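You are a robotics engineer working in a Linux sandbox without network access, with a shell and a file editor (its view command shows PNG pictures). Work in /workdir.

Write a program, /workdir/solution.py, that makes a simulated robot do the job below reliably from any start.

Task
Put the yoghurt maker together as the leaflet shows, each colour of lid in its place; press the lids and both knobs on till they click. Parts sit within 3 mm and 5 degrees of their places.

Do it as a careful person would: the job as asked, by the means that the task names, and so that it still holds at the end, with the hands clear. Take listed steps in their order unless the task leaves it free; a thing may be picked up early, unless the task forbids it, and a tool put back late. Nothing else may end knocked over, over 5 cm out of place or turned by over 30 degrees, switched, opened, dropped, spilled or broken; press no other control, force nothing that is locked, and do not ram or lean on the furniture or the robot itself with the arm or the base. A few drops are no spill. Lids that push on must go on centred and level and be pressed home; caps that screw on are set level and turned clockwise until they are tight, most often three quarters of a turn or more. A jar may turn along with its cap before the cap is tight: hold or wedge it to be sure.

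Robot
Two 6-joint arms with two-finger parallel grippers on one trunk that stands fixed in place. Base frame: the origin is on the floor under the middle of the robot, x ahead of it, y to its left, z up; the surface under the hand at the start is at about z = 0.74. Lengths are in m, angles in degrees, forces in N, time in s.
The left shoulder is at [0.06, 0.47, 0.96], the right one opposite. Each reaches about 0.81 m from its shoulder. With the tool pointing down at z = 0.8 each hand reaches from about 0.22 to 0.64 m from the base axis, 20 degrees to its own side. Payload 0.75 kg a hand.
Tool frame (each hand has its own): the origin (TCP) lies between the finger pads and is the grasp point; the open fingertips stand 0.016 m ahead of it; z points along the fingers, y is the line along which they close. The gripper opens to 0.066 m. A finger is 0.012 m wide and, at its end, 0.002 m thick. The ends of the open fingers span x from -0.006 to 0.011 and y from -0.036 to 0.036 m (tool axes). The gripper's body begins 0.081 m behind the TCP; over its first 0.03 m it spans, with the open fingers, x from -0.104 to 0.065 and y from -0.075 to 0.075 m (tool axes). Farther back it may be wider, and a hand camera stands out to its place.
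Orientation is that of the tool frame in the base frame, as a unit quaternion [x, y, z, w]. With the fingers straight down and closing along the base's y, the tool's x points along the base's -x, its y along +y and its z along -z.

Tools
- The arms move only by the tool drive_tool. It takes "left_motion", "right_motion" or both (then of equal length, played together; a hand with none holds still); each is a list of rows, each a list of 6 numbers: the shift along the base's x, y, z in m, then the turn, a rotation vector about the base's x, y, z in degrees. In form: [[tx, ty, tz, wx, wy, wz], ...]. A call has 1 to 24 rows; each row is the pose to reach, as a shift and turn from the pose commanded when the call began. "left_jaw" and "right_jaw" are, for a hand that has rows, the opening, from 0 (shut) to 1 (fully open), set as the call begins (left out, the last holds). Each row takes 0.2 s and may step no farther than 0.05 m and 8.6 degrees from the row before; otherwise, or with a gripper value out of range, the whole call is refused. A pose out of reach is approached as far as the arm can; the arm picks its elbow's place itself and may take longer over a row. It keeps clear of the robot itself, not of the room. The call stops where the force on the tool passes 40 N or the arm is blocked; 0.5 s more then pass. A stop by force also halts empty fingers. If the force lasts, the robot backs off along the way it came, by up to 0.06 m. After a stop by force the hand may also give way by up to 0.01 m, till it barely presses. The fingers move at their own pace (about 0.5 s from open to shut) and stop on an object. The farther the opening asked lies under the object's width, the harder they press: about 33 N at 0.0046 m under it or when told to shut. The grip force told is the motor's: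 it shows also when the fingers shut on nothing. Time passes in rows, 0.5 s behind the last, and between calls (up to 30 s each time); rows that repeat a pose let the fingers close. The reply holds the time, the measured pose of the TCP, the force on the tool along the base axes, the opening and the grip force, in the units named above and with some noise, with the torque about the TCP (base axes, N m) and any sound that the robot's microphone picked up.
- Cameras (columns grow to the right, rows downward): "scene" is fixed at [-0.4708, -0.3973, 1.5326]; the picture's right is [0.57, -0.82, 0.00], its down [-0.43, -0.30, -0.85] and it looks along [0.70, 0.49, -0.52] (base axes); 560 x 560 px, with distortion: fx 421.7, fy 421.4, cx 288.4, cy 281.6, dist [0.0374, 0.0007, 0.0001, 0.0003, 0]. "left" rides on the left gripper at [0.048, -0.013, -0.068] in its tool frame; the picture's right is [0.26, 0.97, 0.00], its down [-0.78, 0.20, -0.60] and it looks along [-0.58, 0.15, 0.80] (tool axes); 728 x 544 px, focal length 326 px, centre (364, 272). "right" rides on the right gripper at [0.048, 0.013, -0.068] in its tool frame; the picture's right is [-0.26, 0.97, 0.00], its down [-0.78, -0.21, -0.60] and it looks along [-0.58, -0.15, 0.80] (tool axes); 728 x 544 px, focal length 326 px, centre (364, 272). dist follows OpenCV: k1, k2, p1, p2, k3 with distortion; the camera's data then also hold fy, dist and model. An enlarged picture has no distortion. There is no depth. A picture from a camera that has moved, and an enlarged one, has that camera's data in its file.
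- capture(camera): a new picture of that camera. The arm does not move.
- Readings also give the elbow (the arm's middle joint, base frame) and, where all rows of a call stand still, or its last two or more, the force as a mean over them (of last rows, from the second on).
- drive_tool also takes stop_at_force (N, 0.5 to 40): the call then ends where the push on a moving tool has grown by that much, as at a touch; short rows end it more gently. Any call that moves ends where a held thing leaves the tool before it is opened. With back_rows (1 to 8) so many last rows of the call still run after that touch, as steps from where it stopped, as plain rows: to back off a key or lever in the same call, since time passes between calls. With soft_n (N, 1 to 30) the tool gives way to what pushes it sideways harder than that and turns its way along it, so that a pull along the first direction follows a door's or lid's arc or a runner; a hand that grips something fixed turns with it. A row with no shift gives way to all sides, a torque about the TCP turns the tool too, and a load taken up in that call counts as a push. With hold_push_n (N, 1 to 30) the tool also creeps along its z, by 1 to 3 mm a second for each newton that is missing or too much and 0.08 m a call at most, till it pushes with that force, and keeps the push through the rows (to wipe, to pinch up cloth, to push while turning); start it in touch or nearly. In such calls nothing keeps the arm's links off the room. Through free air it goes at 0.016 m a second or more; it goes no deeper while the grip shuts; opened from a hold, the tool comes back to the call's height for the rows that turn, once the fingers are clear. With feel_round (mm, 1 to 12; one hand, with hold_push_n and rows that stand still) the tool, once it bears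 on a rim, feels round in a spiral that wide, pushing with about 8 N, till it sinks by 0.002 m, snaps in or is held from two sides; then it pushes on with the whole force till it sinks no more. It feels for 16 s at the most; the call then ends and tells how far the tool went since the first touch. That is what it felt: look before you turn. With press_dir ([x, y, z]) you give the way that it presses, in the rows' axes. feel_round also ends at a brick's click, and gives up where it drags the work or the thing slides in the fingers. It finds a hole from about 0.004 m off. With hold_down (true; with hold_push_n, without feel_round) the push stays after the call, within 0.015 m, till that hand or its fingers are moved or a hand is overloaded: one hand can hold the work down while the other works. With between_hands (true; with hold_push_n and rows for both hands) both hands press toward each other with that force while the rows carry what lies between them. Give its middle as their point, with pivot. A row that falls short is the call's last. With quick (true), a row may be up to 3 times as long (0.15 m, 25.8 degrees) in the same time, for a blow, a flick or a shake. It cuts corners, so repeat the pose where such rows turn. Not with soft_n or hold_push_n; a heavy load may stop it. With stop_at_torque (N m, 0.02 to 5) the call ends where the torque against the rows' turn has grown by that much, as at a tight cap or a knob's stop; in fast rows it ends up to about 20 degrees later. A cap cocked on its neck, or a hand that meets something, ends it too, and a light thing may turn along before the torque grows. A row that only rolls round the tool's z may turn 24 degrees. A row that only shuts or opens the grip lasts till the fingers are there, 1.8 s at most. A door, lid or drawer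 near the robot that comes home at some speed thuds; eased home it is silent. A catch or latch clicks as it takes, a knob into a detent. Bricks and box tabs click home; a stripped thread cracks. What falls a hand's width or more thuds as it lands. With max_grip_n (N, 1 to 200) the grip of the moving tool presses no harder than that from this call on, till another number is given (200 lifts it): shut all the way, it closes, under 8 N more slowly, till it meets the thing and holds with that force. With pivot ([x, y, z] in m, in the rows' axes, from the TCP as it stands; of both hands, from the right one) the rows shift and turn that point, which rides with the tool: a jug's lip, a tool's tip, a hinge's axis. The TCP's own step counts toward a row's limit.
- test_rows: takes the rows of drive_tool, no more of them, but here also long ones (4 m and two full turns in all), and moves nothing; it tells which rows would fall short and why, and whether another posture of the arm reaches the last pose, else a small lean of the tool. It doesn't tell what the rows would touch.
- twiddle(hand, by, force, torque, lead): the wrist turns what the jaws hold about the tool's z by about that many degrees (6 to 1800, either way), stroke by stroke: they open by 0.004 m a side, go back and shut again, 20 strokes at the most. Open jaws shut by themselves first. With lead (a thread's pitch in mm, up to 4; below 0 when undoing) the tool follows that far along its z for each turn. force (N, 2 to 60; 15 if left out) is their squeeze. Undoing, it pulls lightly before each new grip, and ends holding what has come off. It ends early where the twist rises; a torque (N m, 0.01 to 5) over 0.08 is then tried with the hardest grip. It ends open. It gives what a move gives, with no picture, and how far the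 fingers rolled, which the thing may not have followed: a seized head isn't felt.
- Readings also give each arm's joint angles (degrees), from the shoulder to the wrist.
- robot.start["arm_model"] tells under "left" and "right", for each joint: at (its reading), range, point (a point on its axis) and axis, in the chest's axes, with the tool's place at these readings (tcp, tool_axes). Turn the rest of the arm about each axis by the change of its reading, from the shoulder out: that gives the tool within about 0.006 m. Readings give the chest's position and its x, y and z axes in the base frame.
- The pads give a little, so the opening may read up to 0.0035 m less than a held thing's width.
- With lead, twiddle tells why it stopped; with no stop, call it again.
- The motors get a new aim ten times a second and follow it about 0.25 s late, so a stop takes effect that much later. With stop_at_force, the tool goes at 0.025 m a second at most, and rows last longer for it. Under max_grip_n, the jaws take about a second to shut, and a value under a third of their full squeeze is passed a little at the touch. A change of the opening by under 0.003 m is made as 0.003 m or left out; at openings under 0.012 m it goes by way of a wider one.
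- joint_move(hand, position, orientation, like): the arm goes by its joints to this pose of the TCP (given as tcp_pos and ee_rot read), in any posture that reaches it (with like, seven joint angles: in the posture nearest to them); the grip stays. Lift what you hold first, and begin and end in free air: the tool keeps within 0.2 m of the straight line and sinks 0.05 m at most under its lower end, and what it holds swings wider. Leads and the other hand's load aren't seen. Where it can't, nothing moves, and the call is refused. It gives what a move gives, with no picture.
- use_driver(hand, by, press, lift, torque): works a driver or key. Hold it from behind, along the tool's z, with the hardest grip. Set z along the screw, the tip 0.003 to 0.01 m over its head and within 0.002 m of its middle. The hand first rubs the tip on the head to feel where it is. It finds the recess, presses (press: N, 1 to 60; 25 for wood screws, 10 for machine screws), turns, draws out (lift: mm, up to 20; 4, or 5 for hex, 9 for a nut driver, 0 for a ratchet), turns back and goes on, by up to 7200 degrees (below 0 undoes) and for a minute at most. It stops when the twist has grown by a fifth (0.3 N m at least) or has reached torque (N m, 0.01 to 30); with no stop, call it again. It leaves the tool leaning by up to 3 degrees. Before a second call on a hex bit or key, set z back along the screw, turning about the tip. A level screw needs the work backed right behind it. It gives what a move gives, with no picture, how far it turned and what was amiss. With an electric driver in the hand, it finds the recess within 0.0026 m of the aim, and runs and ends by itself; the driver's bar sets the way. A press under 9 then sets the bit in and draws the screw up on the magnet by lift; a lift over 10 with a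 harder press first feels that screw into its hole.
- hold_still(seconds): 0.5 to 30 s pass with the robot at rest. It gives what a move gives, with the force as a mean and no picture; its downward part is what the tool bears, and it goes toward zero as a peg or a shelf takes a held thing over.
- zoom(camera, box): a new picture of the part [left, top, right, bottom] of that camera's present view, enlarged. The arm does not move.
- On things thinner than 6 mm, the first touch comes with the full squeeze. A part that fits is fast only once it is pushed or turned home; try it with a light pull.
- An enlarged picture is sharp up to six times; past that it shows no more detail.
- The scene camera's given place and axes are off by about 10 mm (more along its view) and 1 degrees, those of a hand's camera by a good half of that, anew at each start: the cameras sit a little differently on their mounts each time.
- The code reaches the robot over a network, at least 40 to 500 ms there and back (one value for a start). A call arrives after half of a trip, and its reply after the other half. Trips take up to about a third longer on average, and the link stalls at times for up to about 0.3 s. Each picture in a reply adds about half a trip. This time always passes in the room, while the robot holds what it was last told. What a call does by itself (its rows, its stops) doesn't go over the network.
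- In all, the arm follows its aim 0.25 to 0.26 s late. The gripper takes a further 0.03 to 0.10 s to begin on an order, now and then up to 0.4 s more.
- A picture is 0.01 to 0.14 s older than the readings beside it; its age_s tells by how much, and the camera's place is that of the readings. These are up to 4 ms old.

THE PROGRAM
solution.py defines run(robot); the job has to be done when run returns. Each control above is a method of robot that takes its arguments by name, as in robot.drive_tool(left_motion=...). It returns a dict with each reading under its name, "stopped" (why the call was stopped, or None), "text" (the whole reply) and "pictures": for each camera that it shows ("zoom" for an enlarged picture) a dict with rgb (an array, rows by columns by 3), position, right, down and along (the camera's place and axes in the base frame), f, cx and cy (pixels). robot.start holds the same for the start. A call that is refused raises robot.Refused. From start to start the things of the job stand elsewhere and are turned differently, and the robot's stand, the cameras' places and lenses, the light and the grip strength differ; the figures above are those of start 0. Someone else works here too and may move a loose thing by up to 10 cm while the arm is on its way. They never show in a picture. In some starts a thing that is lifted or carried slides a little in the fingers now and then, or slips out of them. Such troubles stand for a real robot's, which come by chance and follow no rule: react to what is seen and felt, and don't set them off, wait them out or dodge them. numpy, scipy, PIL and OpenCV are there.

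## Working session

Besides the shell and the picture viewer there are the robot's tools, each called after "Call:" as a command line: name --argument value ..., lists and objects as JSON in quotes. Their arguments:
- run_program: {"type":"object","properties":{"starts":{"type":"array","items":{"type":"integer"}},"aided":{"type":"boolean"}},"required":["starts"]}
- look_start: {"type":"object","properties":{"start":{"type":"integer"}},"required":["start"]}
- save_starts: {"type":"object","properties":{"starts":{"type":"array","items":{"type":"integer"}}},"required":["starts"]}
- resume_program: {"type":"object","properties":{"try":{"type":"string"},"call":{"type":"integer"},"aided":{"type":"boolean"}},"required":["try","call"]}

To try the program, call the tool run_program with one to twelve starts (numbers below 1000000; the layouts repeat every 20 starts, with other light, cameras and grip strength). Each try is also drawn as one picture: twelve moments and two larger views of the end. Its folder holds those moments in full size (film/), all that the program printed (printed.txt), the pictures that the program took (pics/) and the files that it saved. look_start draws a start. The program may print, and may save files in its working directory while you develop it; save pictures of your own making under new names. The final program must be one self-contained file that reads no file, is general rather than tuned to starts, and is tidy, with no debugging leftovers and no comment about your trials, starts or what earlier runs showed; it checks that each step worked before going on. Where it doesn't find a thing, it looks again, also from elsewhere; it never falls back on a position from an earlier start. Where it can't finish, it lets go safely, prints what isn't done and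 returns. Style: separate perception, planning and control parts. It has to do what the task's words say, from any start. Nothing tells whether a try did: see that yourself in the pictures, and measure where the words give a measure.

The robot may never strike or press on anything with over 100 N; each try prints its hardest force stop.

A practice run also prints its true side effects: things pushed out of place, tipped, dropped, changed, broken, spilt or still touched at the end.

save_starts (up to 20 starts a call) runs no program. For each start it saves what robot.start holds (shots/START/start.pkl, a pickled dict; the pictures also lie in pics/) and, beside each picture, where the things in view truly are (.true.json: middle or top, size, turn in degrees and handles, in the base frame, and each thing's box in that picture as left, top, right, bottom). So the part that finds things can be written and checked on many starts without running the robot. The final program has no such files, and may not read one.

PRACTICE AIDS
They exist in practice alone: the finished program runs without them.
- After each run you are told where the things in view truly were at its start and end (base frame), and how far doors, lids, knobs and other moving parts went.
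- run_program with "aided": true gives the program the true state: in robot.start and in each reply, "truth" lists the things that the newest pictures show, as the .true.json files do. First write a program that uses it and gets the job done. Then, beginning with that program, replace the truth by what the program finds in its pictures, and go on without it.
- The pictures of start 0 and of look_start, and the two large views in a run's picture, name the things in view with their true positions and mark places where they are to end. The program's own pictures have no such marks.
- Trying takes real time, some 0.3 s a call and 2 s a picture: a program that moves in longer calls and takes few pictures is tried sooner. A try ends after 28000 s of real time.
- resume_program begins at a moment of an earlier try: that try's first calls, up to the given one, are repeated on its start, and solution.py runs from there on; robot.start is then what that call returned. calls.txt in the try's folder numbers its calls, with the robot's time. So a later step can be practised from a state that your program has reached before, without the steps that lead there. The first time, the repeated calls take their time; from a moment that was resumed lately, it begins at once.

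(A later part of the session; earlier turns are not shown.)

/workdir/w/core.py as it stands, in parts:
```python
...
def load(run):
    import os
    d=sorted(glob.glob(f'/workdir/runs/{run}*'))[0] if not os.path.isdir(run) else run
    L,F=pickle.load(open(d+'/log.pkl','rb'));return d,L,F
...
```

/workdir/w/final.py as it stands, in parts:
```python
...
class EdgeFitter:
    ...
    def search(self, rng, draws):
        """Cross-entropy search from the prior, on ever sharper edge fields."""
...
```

Call:
run_program --starts '[110,50,25,24,29,35,38,39]' --aided true

```text
start 110: the program ran to its end; ended at 1049 s after 678 calls; force stops 0; side effects: none; picture: runs/031_start110/film.png
truly, at the start (base frame, m): yoghurt maker middle [0.51, -0.021, 0.768], turned -95.0 degrees; stoneware jar middle [0.59, -0.34, 0.777], turned 180.0 degrees; stoneware jar middle [0.59, -0.41, 0.777], turned 180.0 degrees; stoneware jar middle [0.52, -0.34, 0.777], turned 180.0 degrees; stoneware jar middle [0.52, -0.41, 0.777], turned 180.0 degrees; stoneware jar middle [0.59, -0.27, 0.777], turned 180.0 degrees; stoneware jar middle [0.52, -0.27, 0.777], turned 180.0 degrees; stoneware jar middle [0.733, -0.331, 0.771], turned 168.0 degrees; yoghurt maker dome middle [0.481, 0.329, 0.775], turned 90.0 degrees; jar lid middle [0.45, -0.34, 0.752], turned 180.0 degrees; jar lid middle [0.38, -0.27, 0.752], turned 180.0 degrees; jar lid middle [0.45, -0.41, 0.752], turned 180.0 degrees; jar lid middle [0.38, -0.34, 0.752], turned 180.0 degrees; jar lid middle [0.45, -0.2, 0.752], turned 180.0 degrees; jar lid middle [0.45, -0.27, 0.752], turned 180.0 degrees; jar lid middle [0.38, -0.41, 0.752], turned 180.0 degrees
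truly, at the end (base frame, m): yoghurt maker middle [0.51, -0.021, 0.768], turned -95.0 degrees; stoneware jar middle [0.525, -0.088, 0.801], turned -165.0 degrees; stoneware jar middle [0.479, 0.015, 0.801], turned -174.0 degrees; stoneware jar middle [0.532, -0.023, 0.801], turned -164.0 degrees; stoneware jar middle [0.586, -0.06, 0.801], turned -159.0 degrees; stoneware jar middle [0.473, -0.051, 0.801], turned -165.0 degrees; stoneware jar middle [0.538, 0.041, 0.801], turned -132.0 degrees; stoneware jar middle [0.59, 0.004, 0.801], turned -156.0 degrees; yoghurt maker dome middle [0.532, -0.023, 0.823], turned 115.0 degrees; jar lid middle [0.532, -0.023, 0.828], turned -144.0 degrees; jar lid middle [0.525, -0.088, 0.828], turned -173.0 degrees; jar lid middle [0.586, -0.06, 0.828], turned -113.0 degrees; jar lid middle [0.479, 0.015, 0.828], turned -150.0 degrees; jar lid middle [0.538, 0.041, 0.828], turned -118.0 degrees; jar lid middle [0.59, 0.004, 0.828], turned 135.0 degrees; jar lid middle [0.473, -0.051, 0.828], turned -159.0 degrees
Looking again: the lid has gone from its place.
The yoghurt maker is put together.

start 50: the program ran to its end; ended at 978 s after 621 calls; force stops 0; side effects: none; picture: runs/031_start50/film.png
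truly, at the start (base frame, m): yoghurt maker middle [0.51, -0.021, 0.768], turned -95.0 degrees; stoneware jar middle [0.59, -0.34, 0.777], turned -180.0 degrees; stoneware jar middle [0.59, -0.41, 0.777], turned -180.0 degrees; stoneware jar middle [0.52, -0.34, 0.777], turned -180.0 degrees; stoneware jar middle [0.52, -0.41, 0.777], turned -180.0 degrees; stoneware jar middle [0.59, -0.27, 0.777], turned -180.0 degrees; stoneware jar middle [0.52, -0.27, 0.777], turned -180.0 degrees; stoneware jar middle [0.733, -0.33, 0.771], turned 168.0 degrees; yoghurt maker dome middle [0.481, 0.329, 0.775], turned 90.0 degrees; jar lid middle [0.45, -0.34, 0.752], turned -180.0 degrees; jar lid middle [0.38, -0.27, 0.752], turned 180.0 degrees; jar lid middle [0.45, -0.41, 0.752], turned -180.0 degrees; jar lid middle [0.38, -0.34, 0.752], turned 180.0 degrees; jar lid middle [0.45, -0.2, 0.752], turned -180.0 degrees; jar lid middle [0.45, -0.27, 0.752], turned -180.0 degrees; jar lid middle [0.38, -0.41, 0.752], turned -180.0 degrees
truly, at the end (base frame, m): yoghurt maker middle [0.51, -0.021, 0.768], turned -95.0 degrees; stoneware jar middle [0.526, -0.088, 0.801], turned -171.0 degrees; stoneware jar middle [0.478, 0.014, 0.801], turned -172.0 degrees; stoneware jar middle [0.533, -0.024, 0.801], turned -175.0 degrees; stoneware jar middle [0.586, -0.061, 0.801], turned -161.0 degrees; stoneware jar middle [0.473, -0.051, 0.801], turned -165.0 degrees; stoneware jar middle [0.538, 0.043, 0.801], turned -132.0 degrees; stoneware jar middle [0.591, 0.005, 0.801], turned -161.0 degrees; yoghurt maker dome middle [0.533, -0.023, 0.823], turned 119.0 degrees; jar lid middle [0.533, -0.024, 0.828], turned -142.0 degrees; jar lid middle [0.526, -0.088, 0.828], turned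 -178.0 degrees; jar lid middle [0.586, -0.061, 0.828], turned -114.0 degrees; jar lid middle [0.478, 0.014, 0.828], turned 158.0 degrees; jar lid middle [0.538, 0.043, 0.828], turned -120.0 degrees; jar lid middle [0.591, 0.005, 0.828], turned -136.0 degrees; jar lid middle [0.473, -0.051, 0.828], turned -158.0 degrees
The yoghurt maker is put together.

start 25: the program ran to its end; ended at 1121 s after 619 calls; force stops 0; side effects: none; picture: runs/031_start25/film.png
truly, at the start (base frame, m): yoghurt maker middle [0.493, 0.017, 0.768], turned -78.0 degrees; stoneware jar middle [0.59, -0.34, 0.777], turned 180.0 degrees; stoneware jar middle [0.59, -0.41, 0.777], turned 180.0 degrees; stoneware jar middle [0.52, -0.34, 0.777], turned 180.0 degrees; stoneware jar middle [0.52, -0.41, 0.777], turned 180.0 degrees; stoneware jar middle [0.59, -0.27, 0.777], turned 180.0 degrees; stoneware jar middle [0.52, -0.27, 0.777], turned 180.0 degrees; stoneware jar middle [0.59, -0.2, 0.777], turned 180.0 degrees; yoghurt maker dome middle [0.481, 0.318, 0.775], turned -73.0 degrees; jar lid middle [0.45, -0.34, 0.752], turned 180.0 degrees; jar lid middle [0.38, -0.27, 0.752], turned 180.0 degrees; jar lid middle [0.45, -0.41, 0.752], turned 180.0 degrees; jar lid middle [0.38, -0.34, 0.752], turned 180.0 degrees; jar lid middle [0.45, -0.2, 0.752], turned 180.0 degrees; jar lid middle [0.45, -0.27, 0.752], turned 180.0 degrees; jar lid middle [0.38, -0.41, 0.752], turned 180.0 degrees
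truly, at the end (base frame, m): yoghurt maker middle [0.492, 0.016, 0.768], turned -78.0 degrees; stoneware jar middle [0.465, -0.023, 0.801], turned -170.0 degrees; stoneware jar middle [0.514, 0.021, 0.801], turned -161.0 degrees; stoneware jar middle [0.562, 0.065, 0.801], turned -131.0 degrees; stoneware jar middle [0.528, -0.043, 0.801], turned -135.0 degrees; stoneware jar middle [0.501, 0.085, 0.801], turned -144.0 degrees; stoneware jar middle [0.576, 0.0, 0.801], turned -135.0 degrees; stoneware jar middle [0.452, 0.041, 0.801], turned -154.0 degrees; yoghurt maker dome middle [0.515, 0.021, 0.823], turned -95.0 degrees; jar lid middle [0.514, 0.021, 0.828], turned -128.0 degrees; jar lid middle [0.501, 0.085, 0.828], turned -128.0 degrees; jar lid middle [0.576, 0.0, 0.828], turned -99.0 degrees; jar lid middle [0.452, 0.041, 0.828], turned -114.0 degrees; jar lid middle [0.528, -0.043, 0.828], turned -173.0 degrees; jar lid middle [0.562, 0.065, 0.828], turned -131.0 degrees; jar lid middle [0.465, -0.023, 0.828], turned -158.0 degrees
The yoghurt maker is put together.

start 24: the program ran to its end; ended at 1173 s after 705 calls; force stops 0; side effects: none; picture: runs/031_start24/film.png
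truly, at the start (base frame, m): yoghurt maker middle [0.487, 0.024, 0.768], turned -90.0 degrees; stoneware jar middle [0.59, -0.29, 0.777], turned 180.0 degrees; stoneware jar middle [0.59, -0.36, 0.777], turned 180.0 degrees; stoneware jar middle [0.52, -0.29, 0.777], turned 180.0 degrees; stoneware jar middle [0.52, -0.36, 0.777], turned 180.0 degrees; stoneware jar middle [0.59, -0.22, 0.777], turned 180.0 degrees; stoneware jar middle [0.52, -0.22, 0.777], turned 180.0 degrees; stoneware jar middle [0.701, -0.384, 0.771], turned 114.0 degrees; yoghurt maker dome middle [0.506, 0.274, 0.775], turned -86.0 degrees; jar lid middle [0.45, -0.29, 0.752], turned 180.0 degrees; jar lid middle [0.38, -0.22, 0.752], turned 180.0 degrees; jar lid middle [0.45, -0.36, 0.752], turned 180.0 degrees; jar lid middle [0.38, -0.29, 0.752], turned 180.0 degrees; jar lid middle [0.45, -0.15, 0.752], turned 180.0 degrees; jar lid middle [0.45, -0.22, 0.752], turned 180.0 degrees; jar lid middle [0.38, -0.36, 0.752], turned 180.0 degrees
truly, at the end (base frame, m): yoghurt maker middle [0.487, 0.024, 0.768], turned -90.0 degrees; stoneware jar middle [0.51, 0.089, 0.801], turned -136.0 degrees; stoneware jar middle [0.452, 0.057, 0.801], turned -111.0 degrees; stoneware jar middle [0.509, -0.04, 0.801], turned -156.0 degrees; stoneware jar middle [0.509, 0.024, 0.801], turned -161.0 degrees; stoneware jar middle [0.452, -0.009, 0.801], turned 178.0 degrees; stoneware jar middle [0.565, 0.057, 0.801], turned -145.0 degrees; stoneware jar middle [0.566, -0.009, 0.801], turned 137.0 degrees; yoghurt maker dome middle [0.509, 0.025, 0.823], turned -97.0 degrees; jar lid middle [0.509, 0.024, 0.828], turned -145.0 degrees; jar lid middle [0.51, 0.089, 0.828], turned -131.0 degrees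; jar lid middle [0.566, -0.009, 0.828], turned -115.0 degrees; jar lid middle [0.452, 0.057, 0.828], turned -132.0 degrees; jar lid middle [0.509, -0.04, 0.828], turned -174.0 degrees; jar lid middle [0.565, 0.057, 0.828], turned -112.0 degrees; jar lid middle [0.452, -0.009, 0.828], turned -160.0 degrees
Looking again: the dome has gone from its place.
The yoghurt maker is put together.

start 29: the program ran to its end; ended at 1666 s after 975 calls; force stops 0; side effects: none; picture: runs/031_start29/film.png
truly, at the start (base frame, m): yoghurt maker middle [0.524, 0.101, 0.768], turned -89.0 degrees; stoneware jar middle [0.59, -0.24, 0.777], turned 180.0 degrees; stoneware jar middle [0.59, -0.31, 0.777], turned 180.0 degrees; stoneware jar middle [0.52, -0.24, 0.777], turned 180.0 degrees; stoneware jar middle [0.52, -0.31, 0.777], turned 180.0 degrees; stoneware jar middle [0.59, -0.17, 0.777], turned 180.0 degrees; stoneware jar middle [0.52, -0.17, 0.777], turned 180.0 degrees; stoneware jar middle [0.721, -0.205, 0.771], turned 121.0 degrees; yoghurt maker dome middle [0.533, 0.336, 0.775], turned -91.0 degrees; jar lid middle [0.45, -0.24, 0.752], turned 180.0 degrees; jar lid middle [0.38, -0.17, 0.752], turned 180.0 degrees; jar lid middle [0.45, -0.31, 0.752], turned 180.0 degrees; jar lid middle [0.38, -0.24, 0.752], turned 180.0 degrees; jar lid middle [0.45, -0.1, 0.752], turned 180.0 degrees; jar lid middle [0.45, -0.17, 0.752], turned 180.0 degrees; jar lid middle [0.38, -0.31, 0.752], turned 180.0 degrees
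truly, at the end (base frame, m): yoghurt maker middle [0.523, 0.101, 0.768], turned -89.0 degrees; stoneware jar middle [0.544, 0.102, 0.801], turned -139.0 degrees; stoneware jar middle [0.489, 0.068, 0.801], turned -101.0 degrees; stoneware jar middle [0.546, 0.037, 0.801], turned -136.0 degrees; stoneware jar middle [0.601, 0.135, 0.801], turned -142.0 degrees; stoneware jar middle [0.544, 0.167, 0.801], turned -138.0 degrees; stoneware jar middle [0.602, 0.07, 0.801], turned -143.0 degrees; stoneware jar middle [0.488, 0.134, 0.801], turned 130.0 degrees; yoghurt maker dome middle [0.545, 0.103, 0.823], turned -112.0 degrees; jar lid middle [0.544, 0.102, 0.828], turned -135.0 degrees; jar lid middle [0.544, 0.167, 0.828], turned -140.0 degrees; jar lid middle [0.489, 0.068, 0.828], turned -120.0 degrees; jar lid middle [0.488, 0.134, 0.828], turned -141.0 degrees; jar lid middle [0.546, 0.037, 0.828], turned -151.0 degrees; jar lid middle [0.601, 0.135, 0.828], turned -134.0 degrees; jar lid middle [0.602, 0.07, 0.828], turned -142.0 degrees
Looking again: the jar has slipped from the fingers.
Looking again: the right arm falls short of its way.
Looking again: a move of the right arm was refused (row 1 steps farther than a row can; nothing moved).
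The yoghurt maker is put together.

start 35: the program ran to its end; ended at 937 s after 614 calls; force stops 0; side effects: none; picture: runs/031_start35/film.png
truly, at the start (base frame, m): yoghurt maker middle [0.405, 0.018, 0.768], turned -89.0 degrees; stoneware jar middle [0.49, -0.29, 0.777], turned 180.0 degrees; stoneware jar middle [0.49, -0.36, 0.777], turned 180.0 degrees; stoneware jar middle [0.42, -0.29, 0.777], turned 180.0 degrees; stoneware jar middle [0.42, -0.36, 0.777], turned 180.0 degrees; stoneware jar middle [0.49, -0.22, 0.777], turned 180.0 degrees; stoneware jar middle [0.42, -0.22, 0.777], turned 180.0 degrees; stoneware jar middle [0.635, -0.365, 0.771], turned -179.0 degrees; yoghurt maker dome middle [0.362, 0.25, 0.775], turned 86.0 degrees; jar lid middle [0.35, -0.29, 0.752], turned 180.0 degrees; jar lid middle [0.28, -0.22, 0.752], turned 180.0 degrees; jar lid middle [0.35, -0.36, 0.752], turned 180.0 degrees; jar lid middle [0.28, -0.29, 0.752], turned 180.0 degrees; jar lid middle [0.35, -0.15, 0.752], turned 180.0 degrees; jar lid middle [0.35, -0.22, 0.752], turned 180.0 degrees; jar lid middle [0.28, -0.36, 0.752], turned 180.0 degrees
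truly, at the end (base frame, m): yoghurt maker middle [0.405, 0.019, 0.768], turned -89.0 degrees; stoneware jar middle [0.426, 0.085, 0.801], turned -117.0 degrees; stoneware jar middle [0.37, 0.05, 0.801], turned -146.0 degrees; stoneware jar middle [0.428, -0.046, 0.801], turned -171.0 degrees; stoneware jar middle [0.371, -0.014, 0.801], turned -177.0 degrees; stoneware jar middle [0.482, 0.053, 0.801], turned -112.0 degrees; stoneware jar middle [0.427, 0.019, 0.801], turned 174.0 degrees; stoneware jar middle [0.484, -0.012, 0.801], turned -142.0 degrees; yoghurt maker dome middle [0.428, 0.019, 0.823], turned 72.0 degrees; jar lid middle [0.427, 0.019, 0.828], turned -173.0 degrees; jar lid middle [0.426, 0.084, 0.83], turned 139.0 degrees; jar lid middle [0.484, -0.012, 0.828], turned 160.0 degrees; jar lid middle [0.37, 0.05, 0.828], turned -160.0 degrees; jar lid middle [0.428, -0.046, 0.828], turned -179.0 degrees; jar lid middle [0.482, 0.053, 0.828], turned 150.0 degrees; jar lid middle [0.371, -0.014, 0.828], turned -163.0 degrees
The yoghurt maker is put together.

start 38: the program ran to its end; ended at 1373 s after 747 calls; force stops 0; side effects: none; picture: runs/031_start38/film.png
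truly, at the start (base frame, m): yoghurt maker middle [0.47, 0.024, 0.768], turned -92.0 degrees; stoneware jar middle [0.54, -0.29, 0.777], turned 180.0 degrees; stoneware jar middle [0.54, -0.36, 0.777], turned 180.0 degrees; stoneware jar middle [0.47, -0.29, 0.777], turned 180.0 degrees; stoneware jar middle [0.47, -0.36, 0.777], turned 180.0 degrees; stoneware jar middle [0.54, -0.22, 0.777], turned 180.0 degrees; stoneware jar middle [0.47, -0.22, 0.777], turned 180.0 degrees; stoneware jar middle [0.696, -0.34, 0.771], turned -46.0 degrees; yoghurt maker dome middle [0.452, 0.272, 0.775], turned 15.0 degrees; jar lid middle [0.4, -0.29, 0.752], turned 180.0 degrees; jar lid middle [0.33, -0.22, 0.752], turned 180.0 degrees; jar lid middle [0.4, -0.36, 0.752], turned 180.0 degrees; jar lid middle [0.33, -0.29, 0.752], turned 180.0 degrees; jar lid middle [0.4, -0.15, 0.752], turned 180.0 degrees; jar lid middle [0.4, -0.22, 0.752], turned 180.0 degrees; jar lid middle [0.33, -0.36, 0.752], turned 180.0 degrees
truly, at the end (base frame, m): yoghurt maker middle [0.469, 0.023, 0.768], turned -91.0 degrees; stoneware jar middle [0.491, 0.023, 0.801], turned -161.0 degrees; stoneware jar middle [0.546, -0.011, 0.801], turned -161.0 degrees; stoneware jar middle [0.493, 0.088, 0.801], turned -136.0 degrees; stoneware jar middle [0.436, 0.056, 0.801], turned -116.0 degrees; stoneware jar middle [0.49, -0.043, 0.801], turned -162.0 degrees; stoneware jar middle [0.434, -0.009, 0.801], turned 164.0 degrees; stoneware jar middle [0.548, 0.055, 0.801], turned 50.0 degrees; yoghurt maker dome middle [0.491, 0.023, 0.823], turned -3.0 degrees; jar lid middle [0.491, 0.023, 0.828], turned -135.0 degrees; jar lid middle [0.493, 0.088, 0.828], turned -129.0 degrees; jar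 lid middle [0.546, -0.011, 0.828], turned -98.0 degrees; jar lid middle [0.436, 0.056, 0.828], turned -137.0 degrees; jar lid middle [0.49, -0.043, 0.828], turned -178.0 degrees; jar lid middle [0.548, 0.055, 0.828], turned -111.0 degrees; jar lid middle [0.434, -0.009, 0.828], turned -162.0 degrees
Looking again: the timer knob has gone from its place.
Looking again: the jar has slipped from the fingers.
The yoghurt maker is put together.

start 39: the program ran to its end; ended at 1245 s after 752 calls; force stops 0; side effects: none; picture: runs/031_start39/film.png
truly, at the start (base frame, m): yoghurt maker middle [0.429, 0.049, 0.768], turned -89.0 degrees; stoneware jar middle [0.54, -0.29, 0.777], turned 180.0 degrees; stoneware jar middle [0.54, -0.36, 0.777], turned 180.0 degrees; stoneware jar middle [0.47, -0.29, 0.777], turned 180.0 degrees; stoneware jar middle [0.47, -0.36, 0.777], turned 180.0 degrees; stoneware jar middle [0.54, -0.22, 0.777], turned 180.0 degrees; stoneware jar middle [0.47, -0.22, 0.777], turned 180.0 degrees; stoneware jar middle [0.61, -0.342, 0.771], turned -174.0 degrees; yoghurt maker dome middle [0.459, 0.339, 0.775], turned 104.0 degrees; jar lid middle [0.4, -0.29, 0.752], turned 180.0 degrees; jar lid middle [0.33, -0.22, 0.752], turned 180.0 degrees; jar lid middle [0.4, -0.36, 0.752], turned 180.0 degrees; jar lid middle [0.33, -0.29, 0.752], turned 180.0 degrees; jar lid middle [0.4, -0.15, 0.752], turned 180.0 degrees; jar lid middle [0.4, -0.22, 0.752], turned 180.0 degrees; jar lid middle [0.33, -0.36, 0.752], turned 180.0 degrees
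truly, at the end (base frame, m): yoghurt maker middle [0.429, 0.049, 0.768], turned -89.0 degrees; stoneware jar middle [0.45, 0.049, 0.801], turned -146.0 degrees; stoneware jar middle [0.507, 0.018, 0.801], turned -158.0 degrees; stoneware jar middle [0.449, 0.115, 0.801], turned -133.0 degrees; stoneware jar middle [0.395, 0.081, 0.801], turned -136.0 degrees; stoneware jar middle [0.396, 0.015, 0.801], turned -177.0 degrees; stoneware jar middle [0.506, 0.083, 0.801], turned -141.0 degrees; stoneware jar middle [0.452, -0.016, 0.801], turned -138.0 degrees; yoghurt maker dome middle [0.451, 0.05, 0.823], turned 76.0 degrees; jar lid middle [0.45, 0.049, 0.828], turned -117.0 degrees; jar lid middle [0.449, 0.115, 0.828], turned -141.0 degrees; jar lid middle [0.396, 0.015, 0.828], turned -151.0 degrees; jar lid middle [0.395, 0.081, 0.828], turned -126.0 degrees; jar lid middle [0.452, -0.016, 0.828], turned 173.0 degrees; jar lid middle [0.506, 0.083, 0.828], turned 161.0 degrees; jar lid middle [0.507, 0.018, 0.828], turned -122.0 degrees
Looking again: the lid has gone from its place.
The yoghurt maker is put together.
```

```bash
cd /workdir && cp w/final.py solution.py; grep -n '=====' runs/031_start35/log.txt | grep lid | cut -c1-140; echo; awk '/===== lid of jar 3/,/===== lid of jar [^3]/' runs/031_start35/log.txt | cut -c1-170 | head -60; python - <<'E'
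import glob,re,numpy as np
from collections import Counter
C=Counter()
for f in sorted(glob.glob('runs/031*/log.txt')):
    out=[];name=None
    for l in open(f):
        t=l[14:]
        if t.startswith('====='): m=re.search(r'===== (\w+).* (left|right) tilt (\S+)',t); out.append(f'\n   {m[1]} {m[2][0]}{m[3][:4]}') if 'spot None' in t and m[1] not in('jar',) else None
        elif t.startswith('topped'): a=np.array(re.findall(r'\[([-\d. ]+)\]',t)[0].split(),float); out.append(f'{t.split()[1]}N({np.hypot(*a[:2]):.1f},{a[2]:.1f})')
        elif '>>' in t and 'snap' in t: out.append('snap')
    print(f[5:-8],' '.join(out).replace('\n  ',' |'))
E
```

```text
211:[ 311  500.3] ===== lid of jar 7 blue right tilt 16.00 from [ 345.39 -359.13  746.42] spot None
233:[ 340  547.2] ===== lid of jar 2 yellow right tilt 28.00 from [ 344.96 -219.06  746.02] spot None
256:[ 373  596.5] ===== lid of jar 1 white right tilt 12.00 from [ 345.54 -288.72  745.59] spot None
277:[ 401  637.1] ===== lid of jar 6 red right tilt 0.00 from [ 344.6  -149.31  746.42] spot None
298:[ 434  680.2] ===== lid of jar 5 blue right tilt 0.00 from [ 275.89 -358.86  746.21] spot None
319:[ 462  721.6] ===== lid of jar 3 red right tilt 24.00 from [ 275.18 -218.69  745.77] spot None
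342:[ 493  772.2] ===== lid of jar 4 yellow right tilt 8.00 from [ 275.23 -288.9   745.91] spot None

[ 462  721.6] ===== lid of jar 3 red right tilt 24.00 from [ 275.18 -218.69  745.77] spot None
[ 464  728.3] sighted 0.93 198 [-0.7  -1.11  0.26] 746.03 red
[ 464  728.3] mind 0.72 150
[ 465  730.7] above [-1.01 -1.67  3.53]
[ 467  732.9] down [-3.05  0.24  0.79]
[ 468  733.7] settled [-0.45  0.06  0.55]
[ 469  735.3] gripped 47.50 31.10
[ 472  740.3] held 0.97 153 [-0.94 -0.29 -0.12 -0.11  0.27  0.  ] 47.50
[ 472  740.3] base 0.75 665 [-0.96 -0.24  0.18 -0.07 -0.21  0.  ]
[ 472  740.3] under 0.84 70 [-0.38  0.47  0.11]
[ 476  746.2] hover [-0.11  0.78 15.  ]
[ 479  748.5] aimed [ 0.36  0.56 14.5 ] 0.21
[ 480  749.5] dipped [-0.09  0.07 10.81] 0.37 [-4.6 -9.   1.4]
[ 481  752.5] urged [0.41 0.22 5.41] 0.53 [ 9.2 12.4 -1. ]
[ 482  755.8] pressed 7 [-0.16 -0.39  1.01] 0.07 [ 0.1  0.3 -0.5] 47.50
[ 486  759.6] base 0.70 777 [ 0.17  0.11  0.14 -0.07 -0.18  0.09]
[ 486  759.6] seated  0.76 110 [0.26 1.29 0.94] 0.16 red True
[ 488  763.2] tip [-0.82  0.87  6.44]
[ 489  766.4] topped 20 [-1.86 -0.29  0.23] [-4.8 -8.1  0.1]
[ 490  769.4]    >> drive_tool ['heard: snap']
[ 490  769.4] topped 25 [-0.63  1.52  1.65] [-11.5 -16.3  -0.2]
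[ 493  772.2] base 0.71 783 [-0.04 -0.04 -0.03 -0.1  -0.17 -0.01]
[ 493  772.2] seated snap 0.76 111 [0.1  0.97 0.71] 0.11 red True
[ 493  772.2] ===== lid of jar 4 yellow right tilt 8.00 from [ 275.23 -288.9   745.91] spot None
031_start110  | timer r8.00 snap 20N(0.6,-0.1)  | lid r40.0 20N(3.2,2.4) snap 25N(2.9,1.7)  | lid r28.0 snap 20N(0.4,0.5)  | lid r24.0 20N(1.4,0.5) snap 25N(1.8,-0.7)  | lid l24.0 snap 20N(1.7,1.7)  | lid r20.0  | lid r20.0 snap 20N(0.2,0.1)  | lid r12.0 snap 20N(0.8,0.0)  | lid r8.00 snap 20N(2.3,-0.8)  | dome l36.0  | dome r24.0 snap 20N(0.4,-0.3)
031_start24  | timer r8.00 snap 20N(0.6,1.4)  | lid r32.0 snap 20N(1.6,0.4)  | lid l24.0 snap 20N(1.8,3.3)  | lid r28.0 snap 20N(0.6,-1.0)  | lid r16.0 snap 20N(0.3,-0.3)  | lid r12.0 snap 20N(1.9,-0.6)  | lid l12.0 snap 20N(1.4,0.3)  | lid r24.0 snap 20N(1.2,0.4)  | dome l20.0  | dome l20.0  | dome r28.0 snap 20N(2.0,-0.7)
031_start25  | timer r4.00 snap 20N(0.5,0.4)  | lid r36.0 20N(0.9,0.7) snap 25N(1.3,-0.5)  | lid l20.0 snap 20N(1.3,-1.1)  | lid r28.0 snap 20N(1.4,-0.9)  | lid r16.0 snap 20N(2.2,-1.0)  | lid r8.00 20N(2.5,4.0) snap 25N(2.6,1.7)  | lid l20.0 snap 20N(2.5,-0.2)  | lid r20.0 snap 20N(0.1,-1.1)  | dome l24.0  | dome r28.0 20N(1.4,0.9) snap 25N(2.5,-0.5)
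031_start29  | timer l24.0 20N(2.0,1.6) snap 25N(1.5,0.3)  | lid l28.0 20N(5.2,1.8) snap 25N(2.4,1.1)  | lid l24.0 snap 20N(5.4,0.3)  | lid l20.0 snap 20N(0.8,0.5)  | lid l12.0 snap 20N(1.9,-1.0)  | lid l4.00 snap 20N(1.0,-0.6)  | lid l0.00 20N(3.0,0.7) snap 25N(1.9,-0.5)  | lid l4.00 20N(0.8,0.5) snap 25N(0.8,-0.5)  | dome l16.0  | dome l12.0 snap 20N(2.8,1.0)
031_start35  | timer r4.00 snap 20N(1.2,-0.6)  | lid r16.0 snap 20N(1.2,-1.0)  | lid r28.0 snap 20N(1.4,-0.2)  | lid r12.0 snap 20N(1.7,-0.9)  | lid r0.00 snap 20N(1.0,-0.9)  | lid r0.00 snap 20N(0.8,-0.7)  | lid r24.0 20N(1.9,0.2) snap 25N(1.6,1.6)  | lid r8.00 snap 20N(4.1,-1.1)  | dome l8.00  | dome r12.0 20N(1.0,1.0) snap 25N(0.4,0.2)
031_start38  | timer r8.00  | timer r8.00 snap 20N(1.0,0.3)  | lid r28.0 20N(0.3,0.8) snap 25N(1.0,-0.7)  | lid l20.0 20N(1.0,0.6) snap 25N(0.7,0.3)  | lid r24.0 20N(3.5,0.3) snap 25N(2.3,-0.7)  | lid r12.0 snap 20N(1.8,-0.6)  | lid r8.00 snap 20N(1.4,-0.4)  | lid l8.00 snap 20N(1.1,-0.7)  | lid r20.0 snap 20N(1.1,1.9)  | dome l20.0  | dome r24.0 snap 20N(0.6,-0.4)
031_start39  | timer r8.00 snap 20N(2.3,-0.5)  | lid l20.0 20N(2.0,1.5) snap 25N(1.2,0.4)  | lid r12.0 20N(1.1,0.5) snap 25N(1.4,-0.8)  | lid l8.00  | lid l12.0 20N(1.1,1.6) snap 25N(1.3,0.0)  | lid l4.00 20N(0.8,0.5) snap 25N(0.4,-0.8)  | lid r8.00 snap 20N(2.9,-0.4)  | lid l4.00 snap 20N(1.8,-0.2)  | lid l4.00 snap 20N(0.7,-0.5)  | dome l8.00  | dome r24.0 snap 20N(0.3,-0.9)
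031_start50  | timer r8.00 snap 20N(0.7,-0.2)  | lid l36.0 20N(2.1,0.9) snap 25N(0.9,0.4)  | lid r28.0 snap 20N(2.2,0.8)  | lid r24.0 snap 20N(1.5,-0.7)  | lid l24.0 snap 20N(1.0,-0.7)  | lid r20.0 snap 20N(0.6,-0.5)  | lid r12.0 snap 20N(1.9,-0.1)  | lid r8.00 snap 20N(1.5,-0.1)  | dome l36.0  | dome r24.0 snap 20N(1.5,0.3)
```

```bash
cd /workdir && n=$(grep -n 'TROUBLE' runs/031_start29/log.txt | sed -n 2p | cut -d: -f1); sed -n "$((n-28)),$((n+30))p" runs/031_start29/log.txt | cut -c1-260; grep -n TROUBLE runs/031_start29/log.txt
```

```text
[ 275  453.2] part dome clear [530.54 336.7  740.66] 0.89
[ 275  453.2] part dome knob green [520.37 -98.11 744.43] 0.86
[ 275  453.2] part jar terracotta [ 591.29 -168.38  744.72] 0.82
[ 275  453.2] part jar terracotta [ 591.15 -238.4   744.68] 0.80
[ 275  453.2] part jar terracotta [ 592.11 -308.25  744.51] 0.78
[ 275  453.2] part lid white [ 451.03 -239.21  744.99] 0.77
[ 275  453.2] part lid red [450.56 -98.67 744.26] 0.76
[ 275  453.2] part lid yellow [ 450.59 -168.96  744.98] 0.75
[ 275  453.2] part lid red [ 380.54 -169.01  744.51] 0.74
[ 275  453.2] part lid yellow [ 380.85 -239.83  745.84] 0.74
[ 275  453.2] part lid blue [ 451.54 -308.95  744.38] 0.74
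[ 275  453.2] part lid blue [ 381.37 -309.6   745.6 ] 0.73
[ 275  453.2] part jar terracotta [ 720.22 -201.67  740.37] 0.57
[ 275  453.2] bar [297.5  10.  767. ] 165.00 [[(0.84, 81), (0.79, 72)], [(0.63, 62), (0.67, 86)]]
[ 275  453.2] bar [ 246.5 -167.   767. ] 90.00 [[(0.33, 28)], [(0.26, 33)]]
[ 275  453.2] bar [245. 646. 767.] 90.00 [[(0.56, 22)], [(0.26, 24)]]
[ 275  453.2] bar [ 638.  -213.5  767. ] 90.00 [[(0.39, 29), (0.47, 18), (0.29, 14), (0.38, 5), (0.37, 10), (0.31, 11)], [(0.29, 23), (0.35, 22), (0.38, 16), (0.33, 3), (0.57, 8), (0.31, 10)]]
[ 275  453.2] bar [ 638. -290.  767.] 90.00 [[(0.51, 35), (0.2, 21), (0.31, 15), (0.73, 8), (0.48, 14), (0.33, 12)], [(0.26, 31), (0.29, 20), (0.31, 9), (0.38, 6), (0.73, 11), (0.18, 7)]]
[ 275  453.2] bar [246.5 208.  767. ] 90.00 [[(0.25, 26)], [(0.31, 22)]]
[ 275  453.2] bar [200.   47.5 767. ] 90.00 [[(0.37, 20), (0.18, 23), (0.45, 14)], [(0.27, 19), (0.23, 18), (0.21, 20)]]
[ 275  453.2] ===== jar 2 terracotta right tilt TURN from [327.01   3.46 763.33] spot [ 0.39 -0.03  0.76]
[ 277  478.1] sighted 0.70 118 [-51.83  10.83   1.06] 764.39 terracotta
[ 277  478.1] mind 0.79 162
[ 279  481.2] ===== jar 2 terracotta right tilt TURN from [275.18  14.28 764.39] spot [ 0.38 -0.1   0.74]
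[ 281  488.3]    >> drive_tool ['right hand out of reach, approached as far as the arm can: row 11 (row 11: joint 2, 6 at its end (1 is at the shoulder); short by 0.003 m and 5.0 degrees)']
[ 282  489.1]    >> drive_tool ['right hand out of reach, approached as far as the arm can: row 1 (row 1: joint 2, 6 at its end (1 is at the shoulder); short by 0.008 m and 3.0 degrees)']
[ 283  489.9]    >> drive_tool ['right hand out of reach, approached as far as the arm can: row 1 (row 1: joint 6 at its end (1 is at the shoulder); short by 0.005 m and 2.0 degrees)']
[ 284  490.7]    >> drive_tool ['right hand out of reach, approached as far as the arm can: row 1 (row 1: joint 6 at its end (1 is at the shoulder); short by 0.007 m and 1.0 degrees)']
[ 286  492.5] TROUBLE the right arm falls short of its way
[ 287  497.2] TROUBLE a move of the right arm was refused (row 1 steps farther than a row can; nothing moved)
[ 290  507.9] base 0.71 895 [ 0.17  0.05 -0.35 -0.02 -0.11 -0.05]
[ 319  546.0] part dome clear [530.68 336.62 740.77] 0.89
[ 319  546.0] part dome knob green [520.66 -98.39 744.6 ] 0.87
[ 319  546.0] part jar terracotta [ 591.31 -168.06  744.74] 0.81
[ 319  546.0] part jar terracotta [ 592.23 -308.32  744.36] 0.80
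[ 319  546.0] part jar terracotta [ 591.3  -238.43  744.79] 0.79
[ 319  546.0] part lid red [450.97 -98.68 744.25] 0.77
[ 319  546.0] part lid blue [ 451.56 -309.31  744.74] 0.75
[ 319  546.0] part lid yellow [ 381.44 -239.54  744.26] 0.74
[ 319  546.0] part lid red [ 380.99 -169.4   744.46] 0.73
[ 319  546.0] part lid blue [ 382.05 -309.13  743.1 ] 0.73
[ 319  546.0] part lid yellow [ 450.91 -169.15  744.89] 0.72
[ 319  546.0] part lid white [ 451.29 -239.08  744.72] 0.72
[ 319  546.0] part jar terracotta [ 720.33 -202.06  740.2 ] 0.59
[ 319  546.0] bar [297.5  10.  767. ] 165.00 [[(0.81, 108), (0.84, 105)], [(0.63, 58), (0.72, 65)]]
[ 319  546.0] bar [242.   83.5 767. ] 90.00 [[(0.33, 27), (0.35, 44), (0.34, 19)], [(0.33, 29), (0.33, 28), (0.24, 27)]]
[ 319  546.0] bar [ 245. -167.  767.] 90.00 [[(0.27, 22)], [(0.21, 27)]]
[ 319  546.0] bar [242.  494.5 767. ] 90.00 [[(0.29, 23)], [(0.29, 32)]]
[ 319  546.0] bar [245.  647.5 767. ] 90.00 [[(0.51, 26), (0.2, 3)], [(0.29, 29), (0.21, 7)]]
[ 319  546.0] bar [245. 202. 767.] 90.00 [[(0.26, 28), (0.42, 17)], [(0.3, 21), (0.42, 28)]]
[ 319  546.0] bar [ 632. -131.  767.] 90.00 [[(0.45, 22), (0.7, 14), (0.25, 14), (0.54, 21), (0.23, 21), (0.34, 14)], [(0.33, 13), (0.31, 17), (0.32, 14), (0.52, 12), (0.49, 21), (0.43, 12)]]
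[ 319  546.0] ===== jar 2 terracotta right tilt TURN from [327.14   0.41 763.96] spot [ 0.39 -0.03  0.76]
[ 322  570.8] sighted 0.79 206 [ 0.34  1.43 -1.48] 762.48 terracotta
[ 322  570.8] mind 0.75 138
[ 323  573.0] above [-0.35 -0.74  2.1 ]
[ 324  575.1] down [-0.2   2.24  3.88]
[ 326  577.1] settled [-1.12  0.75  0.97]
[ 327  578.6] gripped 44.60 32.90
[ 328  580.4]       truth stoneware jar [297.   8. 875.] tilt 90 yaw -104.00
149:[ 244  413.2] TROUBLE the jar has slipped from the fingers
179:[ 286  492.5] TROUBLE the right arm falls short of its way
180:[ 287  497.2] TROUBLE a move of the right arm was refused (row 1 steps farther than a row can; nothing moved)
```

```bash
cd /workdir && cat w/core.py | head -60; cat w/show.py; python - <<'E'
import pickle,numpy as np
L,F=pickle.load(open('runs/031_start35/log.pkl','rb'))
last=None
for i in range(470,len(L)):
    T=L[i]['r'].get('truth')
    if T is None: continue
    T=T if isinstance(T,list) else T['things']
    x=[(t['name'],t['centre'],t.get('tilt'),t['size']) for t in T if np.hypot(t['centre'][0]-.426,t['centre'][1]-.084)<.01]
    if x and x!=last: print(i,L[i]['name'],x); last=x
for i in (489,490): print(L[i]['r']['text'], L[i]['r'].get('heard'))
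E
```

```text
import glob,sys,pickle
for _f in sorted(glob.glob('/workdir/src/*.py')):
    exec(compile(open(_f).read(),_f,'exec'))
from mont import mont
np.set_printoptions(precision=2,suppress=True,linewidth=200)
def campose(pic): return pose_of(pic['position'],Rotation.from_matrix(np.column_stack([pic['right'],pic['down'],pic['along']])).as_matrix())
def dark_mask(v,thr=19):
    m=(v.lab[...,0]<thr).astype(np.uint8)
    m=cv2.morphologyEx(m,cv2.MORPH_OPEN,np.ones((13,13),np.uint8))
    n,l=cv2.connectedComponents(m);keep=set(l[-1])|set(l[:,0])|set(l[:,-1]);keep.discard(0)
    return cv2.dilate(np.isin(l,list(keep)).astype(np.uint8),np.ones((15,15),np.uint8))>0
def draw(v,shape,pose,im=None,col=(0,255,0),screens=()):
    im=v.rgb.copy() if im is None else im
    f=EdgeFitter(v,shape,pose,np.eye(6),screens,spacing=6)
    for u in f.samples(np.zeros(6))[1]: cv2.circle(im,(int(u[0]*16),int(u[1]*16)),12,col,-1,cv2.LINE_AA,4)
    return im
def load(run):
    import os
    d=sorted(glob.glob(f'/workdir/runs/{run}*'))[0] if not os.path.isdir(run) else run
    L,F=pickle.load(open(d+'/log.pkl','rb'));return d,L,F
def getpic(L,id):
    p=L[id[0]]['r']['pictures'][id[1]];return dict(p,rgb=cv2.imdecode(p['rgb'],1),id=id)
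def mkview(L,id,camera,covered=None):
    v=View(getpic(L,id),np.eye(4),camera);v.id=id
    if covered is not None: v.covered=covered if covered.dtype==bool else np.unpackbits(covered)[:v.height*v.width].reshape(v.height,v.width)>0
    return v
def dbg(*a):print(*[np.round(x,2) if isinstance(x,(np.ndarray,float)) else x for x in a])
def state(run,call):
    import io
    class U(pickle.Unpickler):
        def persistent_load(s,i):
            if i in('robot','reply'):return None
            if i[0]=='C':return globals()[i[1:]]
            return [k for k in globals().values() if isinstance(k,Kind) and k.name==i[1:]][0]
    return U(open(glob.glob(f'/workdir/runs/{run}*')[0]+f'/state_{call}.pkl','rb')).load()
from core import *
run=sys.argv[1];cols=int(sys.argv[2]);size=int(sys.argv[3]);idx=[]
for a in sys.argv[4:]:
    if '-' in a: p,q=a.split('-');idx+=range(int(p),int(q)+1)
    else: idx.append(int(a))
L=pickle.load(open(glob.glob(f'runs/{run}*')[0]+'/log.pkl','rb'))
ims=[];lab=[]
for n in idx:
    for c,p in L[n]['r'].get('pictures',{}).items():
        im=p['rgb'];s=size/im.shape[1];ims.append(cv2.resize(im,None,fx=s,fy=s,interpolation=cv2.INTER_AREA));lab.append(f'{n} {c} f={p["f"]:.0f} {im.shape}')
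mont(ims,cols,'w/a.png',lab)
470 drive_tool [('stoneware jar', [0.425, 0.084, 0.801], 0, [0.046, 0.046, 0.062])]
473 drive_tool [('stoneware jar', [0.425, 0.084, 0.801], 0, [0.046, 0.046, 0.062]), ('jar lid', [0.427, 0.084, 0.849], 0, [0.049, 0.049, 0.013])]
474 drive_tool [('stoneware jar', [0.425, 0.084, 0.801], 0, [0.046, 0.046, 0.062]), ('jar lid', [0.424, 0.083, 0.838], 0, [0.049, 0.049, 0.013])]
475 drive_tool [('stoneware jar', [0.425, 0.084, 0.801], 0, [0.046, 0.046, 0.062]), ('jar lid', [0.424, 0.082, 0.839], 1, [0.049, 0.049, 0.013])]
476 drive_tool [('stoneware jar', [0.425, 0.084, 0.801], 0, [0.046, 0.046, 0.062]), ('jar lid', [0.425, 0.085, 0.844], 0, [0.049, 0.049, 0.013])]
477 drive_tool [('stoneware jar', [0.425, 0.084, 0.801], 0, [0.046, 0.046, 0.062]), ('jar lid', [0.426, 0.085, 0.842], 1, [0.049, 0.049, 0.013])]
478 drive_tool [('stoneware jar', [0.425, 0.084, 0.801], 0, [0.046, 0.046, 0.062]), ('jar lid', [0.424, 0.083, 0.841], 1, [0.049, 0.049, 0.013])]
479 drive_tool [('stoneware jar', [0.425, 0.084, 0.801], 0, [0.046, 0.046, 0.062]), ('jar lid', [0.425, 0.085, 0.843], 0, [0.049, 0.049, 0.013])]
480 drive_tool [('stoneware jar', [0.425, 0.084, 0.801], 0, [0.046, 0.046, 0.062]), ('jar lid', [0.425, 0.084, 0.84], 0, [0.049, 0.049, 0.013])]
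481 drive_tool [('stoneware jar', [0.425, 0.084, 0.801], 0, [0.046, 0.046, 0.062]), ('jar lid', [0.425, 0.084, 0.834], 2, [0.049, 0.049, 0.013])]
482 drive_tool [('stoneware jar', [0.425, 0.084, 0.801], 1, [0.046, 0.046, 0.062]), ('jar lid', [0.425, 0.084, 0.83], 1, [0.049, 0.049, 0.013])]
483 drive_tool [('stoneware jar', [0.425, 0.085, 0.801], 0, [0.046, 0.046, 0.062]), ('jar lid', [0.426, 0.085, 0.83], 0, [0.049, 0.049, 0.013])]
489 drive_tool [('stoneware jar', [0.425, 0.085, 0.801], 0, [0.046, 0.046, 0.062]), ('jar lid', [0.425, 0.084, 0.83], 0, [0.049, 0.049, 0.013])]
490 drive_tool [('stoneware jar', [0.426, 0.085, 0.801], 0, [0.046, 0.046, 0.062]), ('jar lid', [0.426, 0.084, 0.83], 0, [0.049, 0.049, 0.013])]
t: 766.4
left_tcp_pos: [0.3277, 0.4042, 0.9842]
left_ee_rot: [0.135, 0.99, -0.001, 0.029]
left_wrist_force: [0.9, 0.3, -0.7]
left_wrist_torque: [0.02, 0.02, 0.03]
left_opening: 0.0661
left_grip_force: 0.0
left_joint angles: [14.0, -15.8, 0.0, 121.5, -0.3, 71.1, -1.5]
left_elbow: [0.036, 0.476, 1.265]
right_tcp_pos: [0.4225, 0.0885, 0.8546]
right_ee_rot: [-0.465, 0.858, 0.101, 0.193]
right_wrist_force: [-4.8, -8.1, 0.1]
right_wrist_torque: [-0.13, 0.09, -0.04]
right_opening: 0.0
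right_grip_force: 22.3
right_joint angles: [57.1, 56.8, 0.0, 40.7, -0.5, 57.4, 0.3]
right_elbow: [0.2139, -0.2319, 1.074]
right joints allow a turn about the tool's z of: [170.0, -170.0]
chest position: [-0.0001, 0.0, 0.9601]
chest axes: [[1.0, 0.0, 0.0], [0.0, 1.0, 0.0], [0.0, 0.0, 1.0]] None
t: 769.4
left_tcp_pos: [0.3277, 0.4042, 0.9842]
left_ee_rot: [0.135, 0.99, -0.001, 0.029]
left_wrist_force: [0.7, -0.1, 0.6]
left_wrist_torque: [-0.01, 0.03, -0.03]
left_opening: 0.0661
left_grip_force: 0.1
left_joint angles: [14.0, -15.8, 0.0, 121.5, -0.3, 71.1, -1.5]
left_elbow: [0.036, 0.476, 1.265]
right_tcp_pos: [0.4238, 0.0904, 0.856]
right_ee_rot: [-0.466, 0.858, 0.099, 0.191]
right_wrist_force: [-11.5, -16.3, -0.2]
right_wrist_torque: [0.08, -0.09, -0.07]
right_opening: 0.0
right_grip_force: 22.7
right_joint angles: [57.2, 57.9, 0.0, 38.2, -0.6, 59.0, 0.3]
right_elbow: [0.2149, -0.23, 1.069]
right joints allow a turn about the tool's z of: [170.0, -170.0]
chest position: [-0.0001, 0.0, 0.9601]
chest axes: [[1.0, 0.0, 0.0], [0.0, 1.0, 0.0], [0.0, 0.0, 1.0]]
heard: snap snap
```

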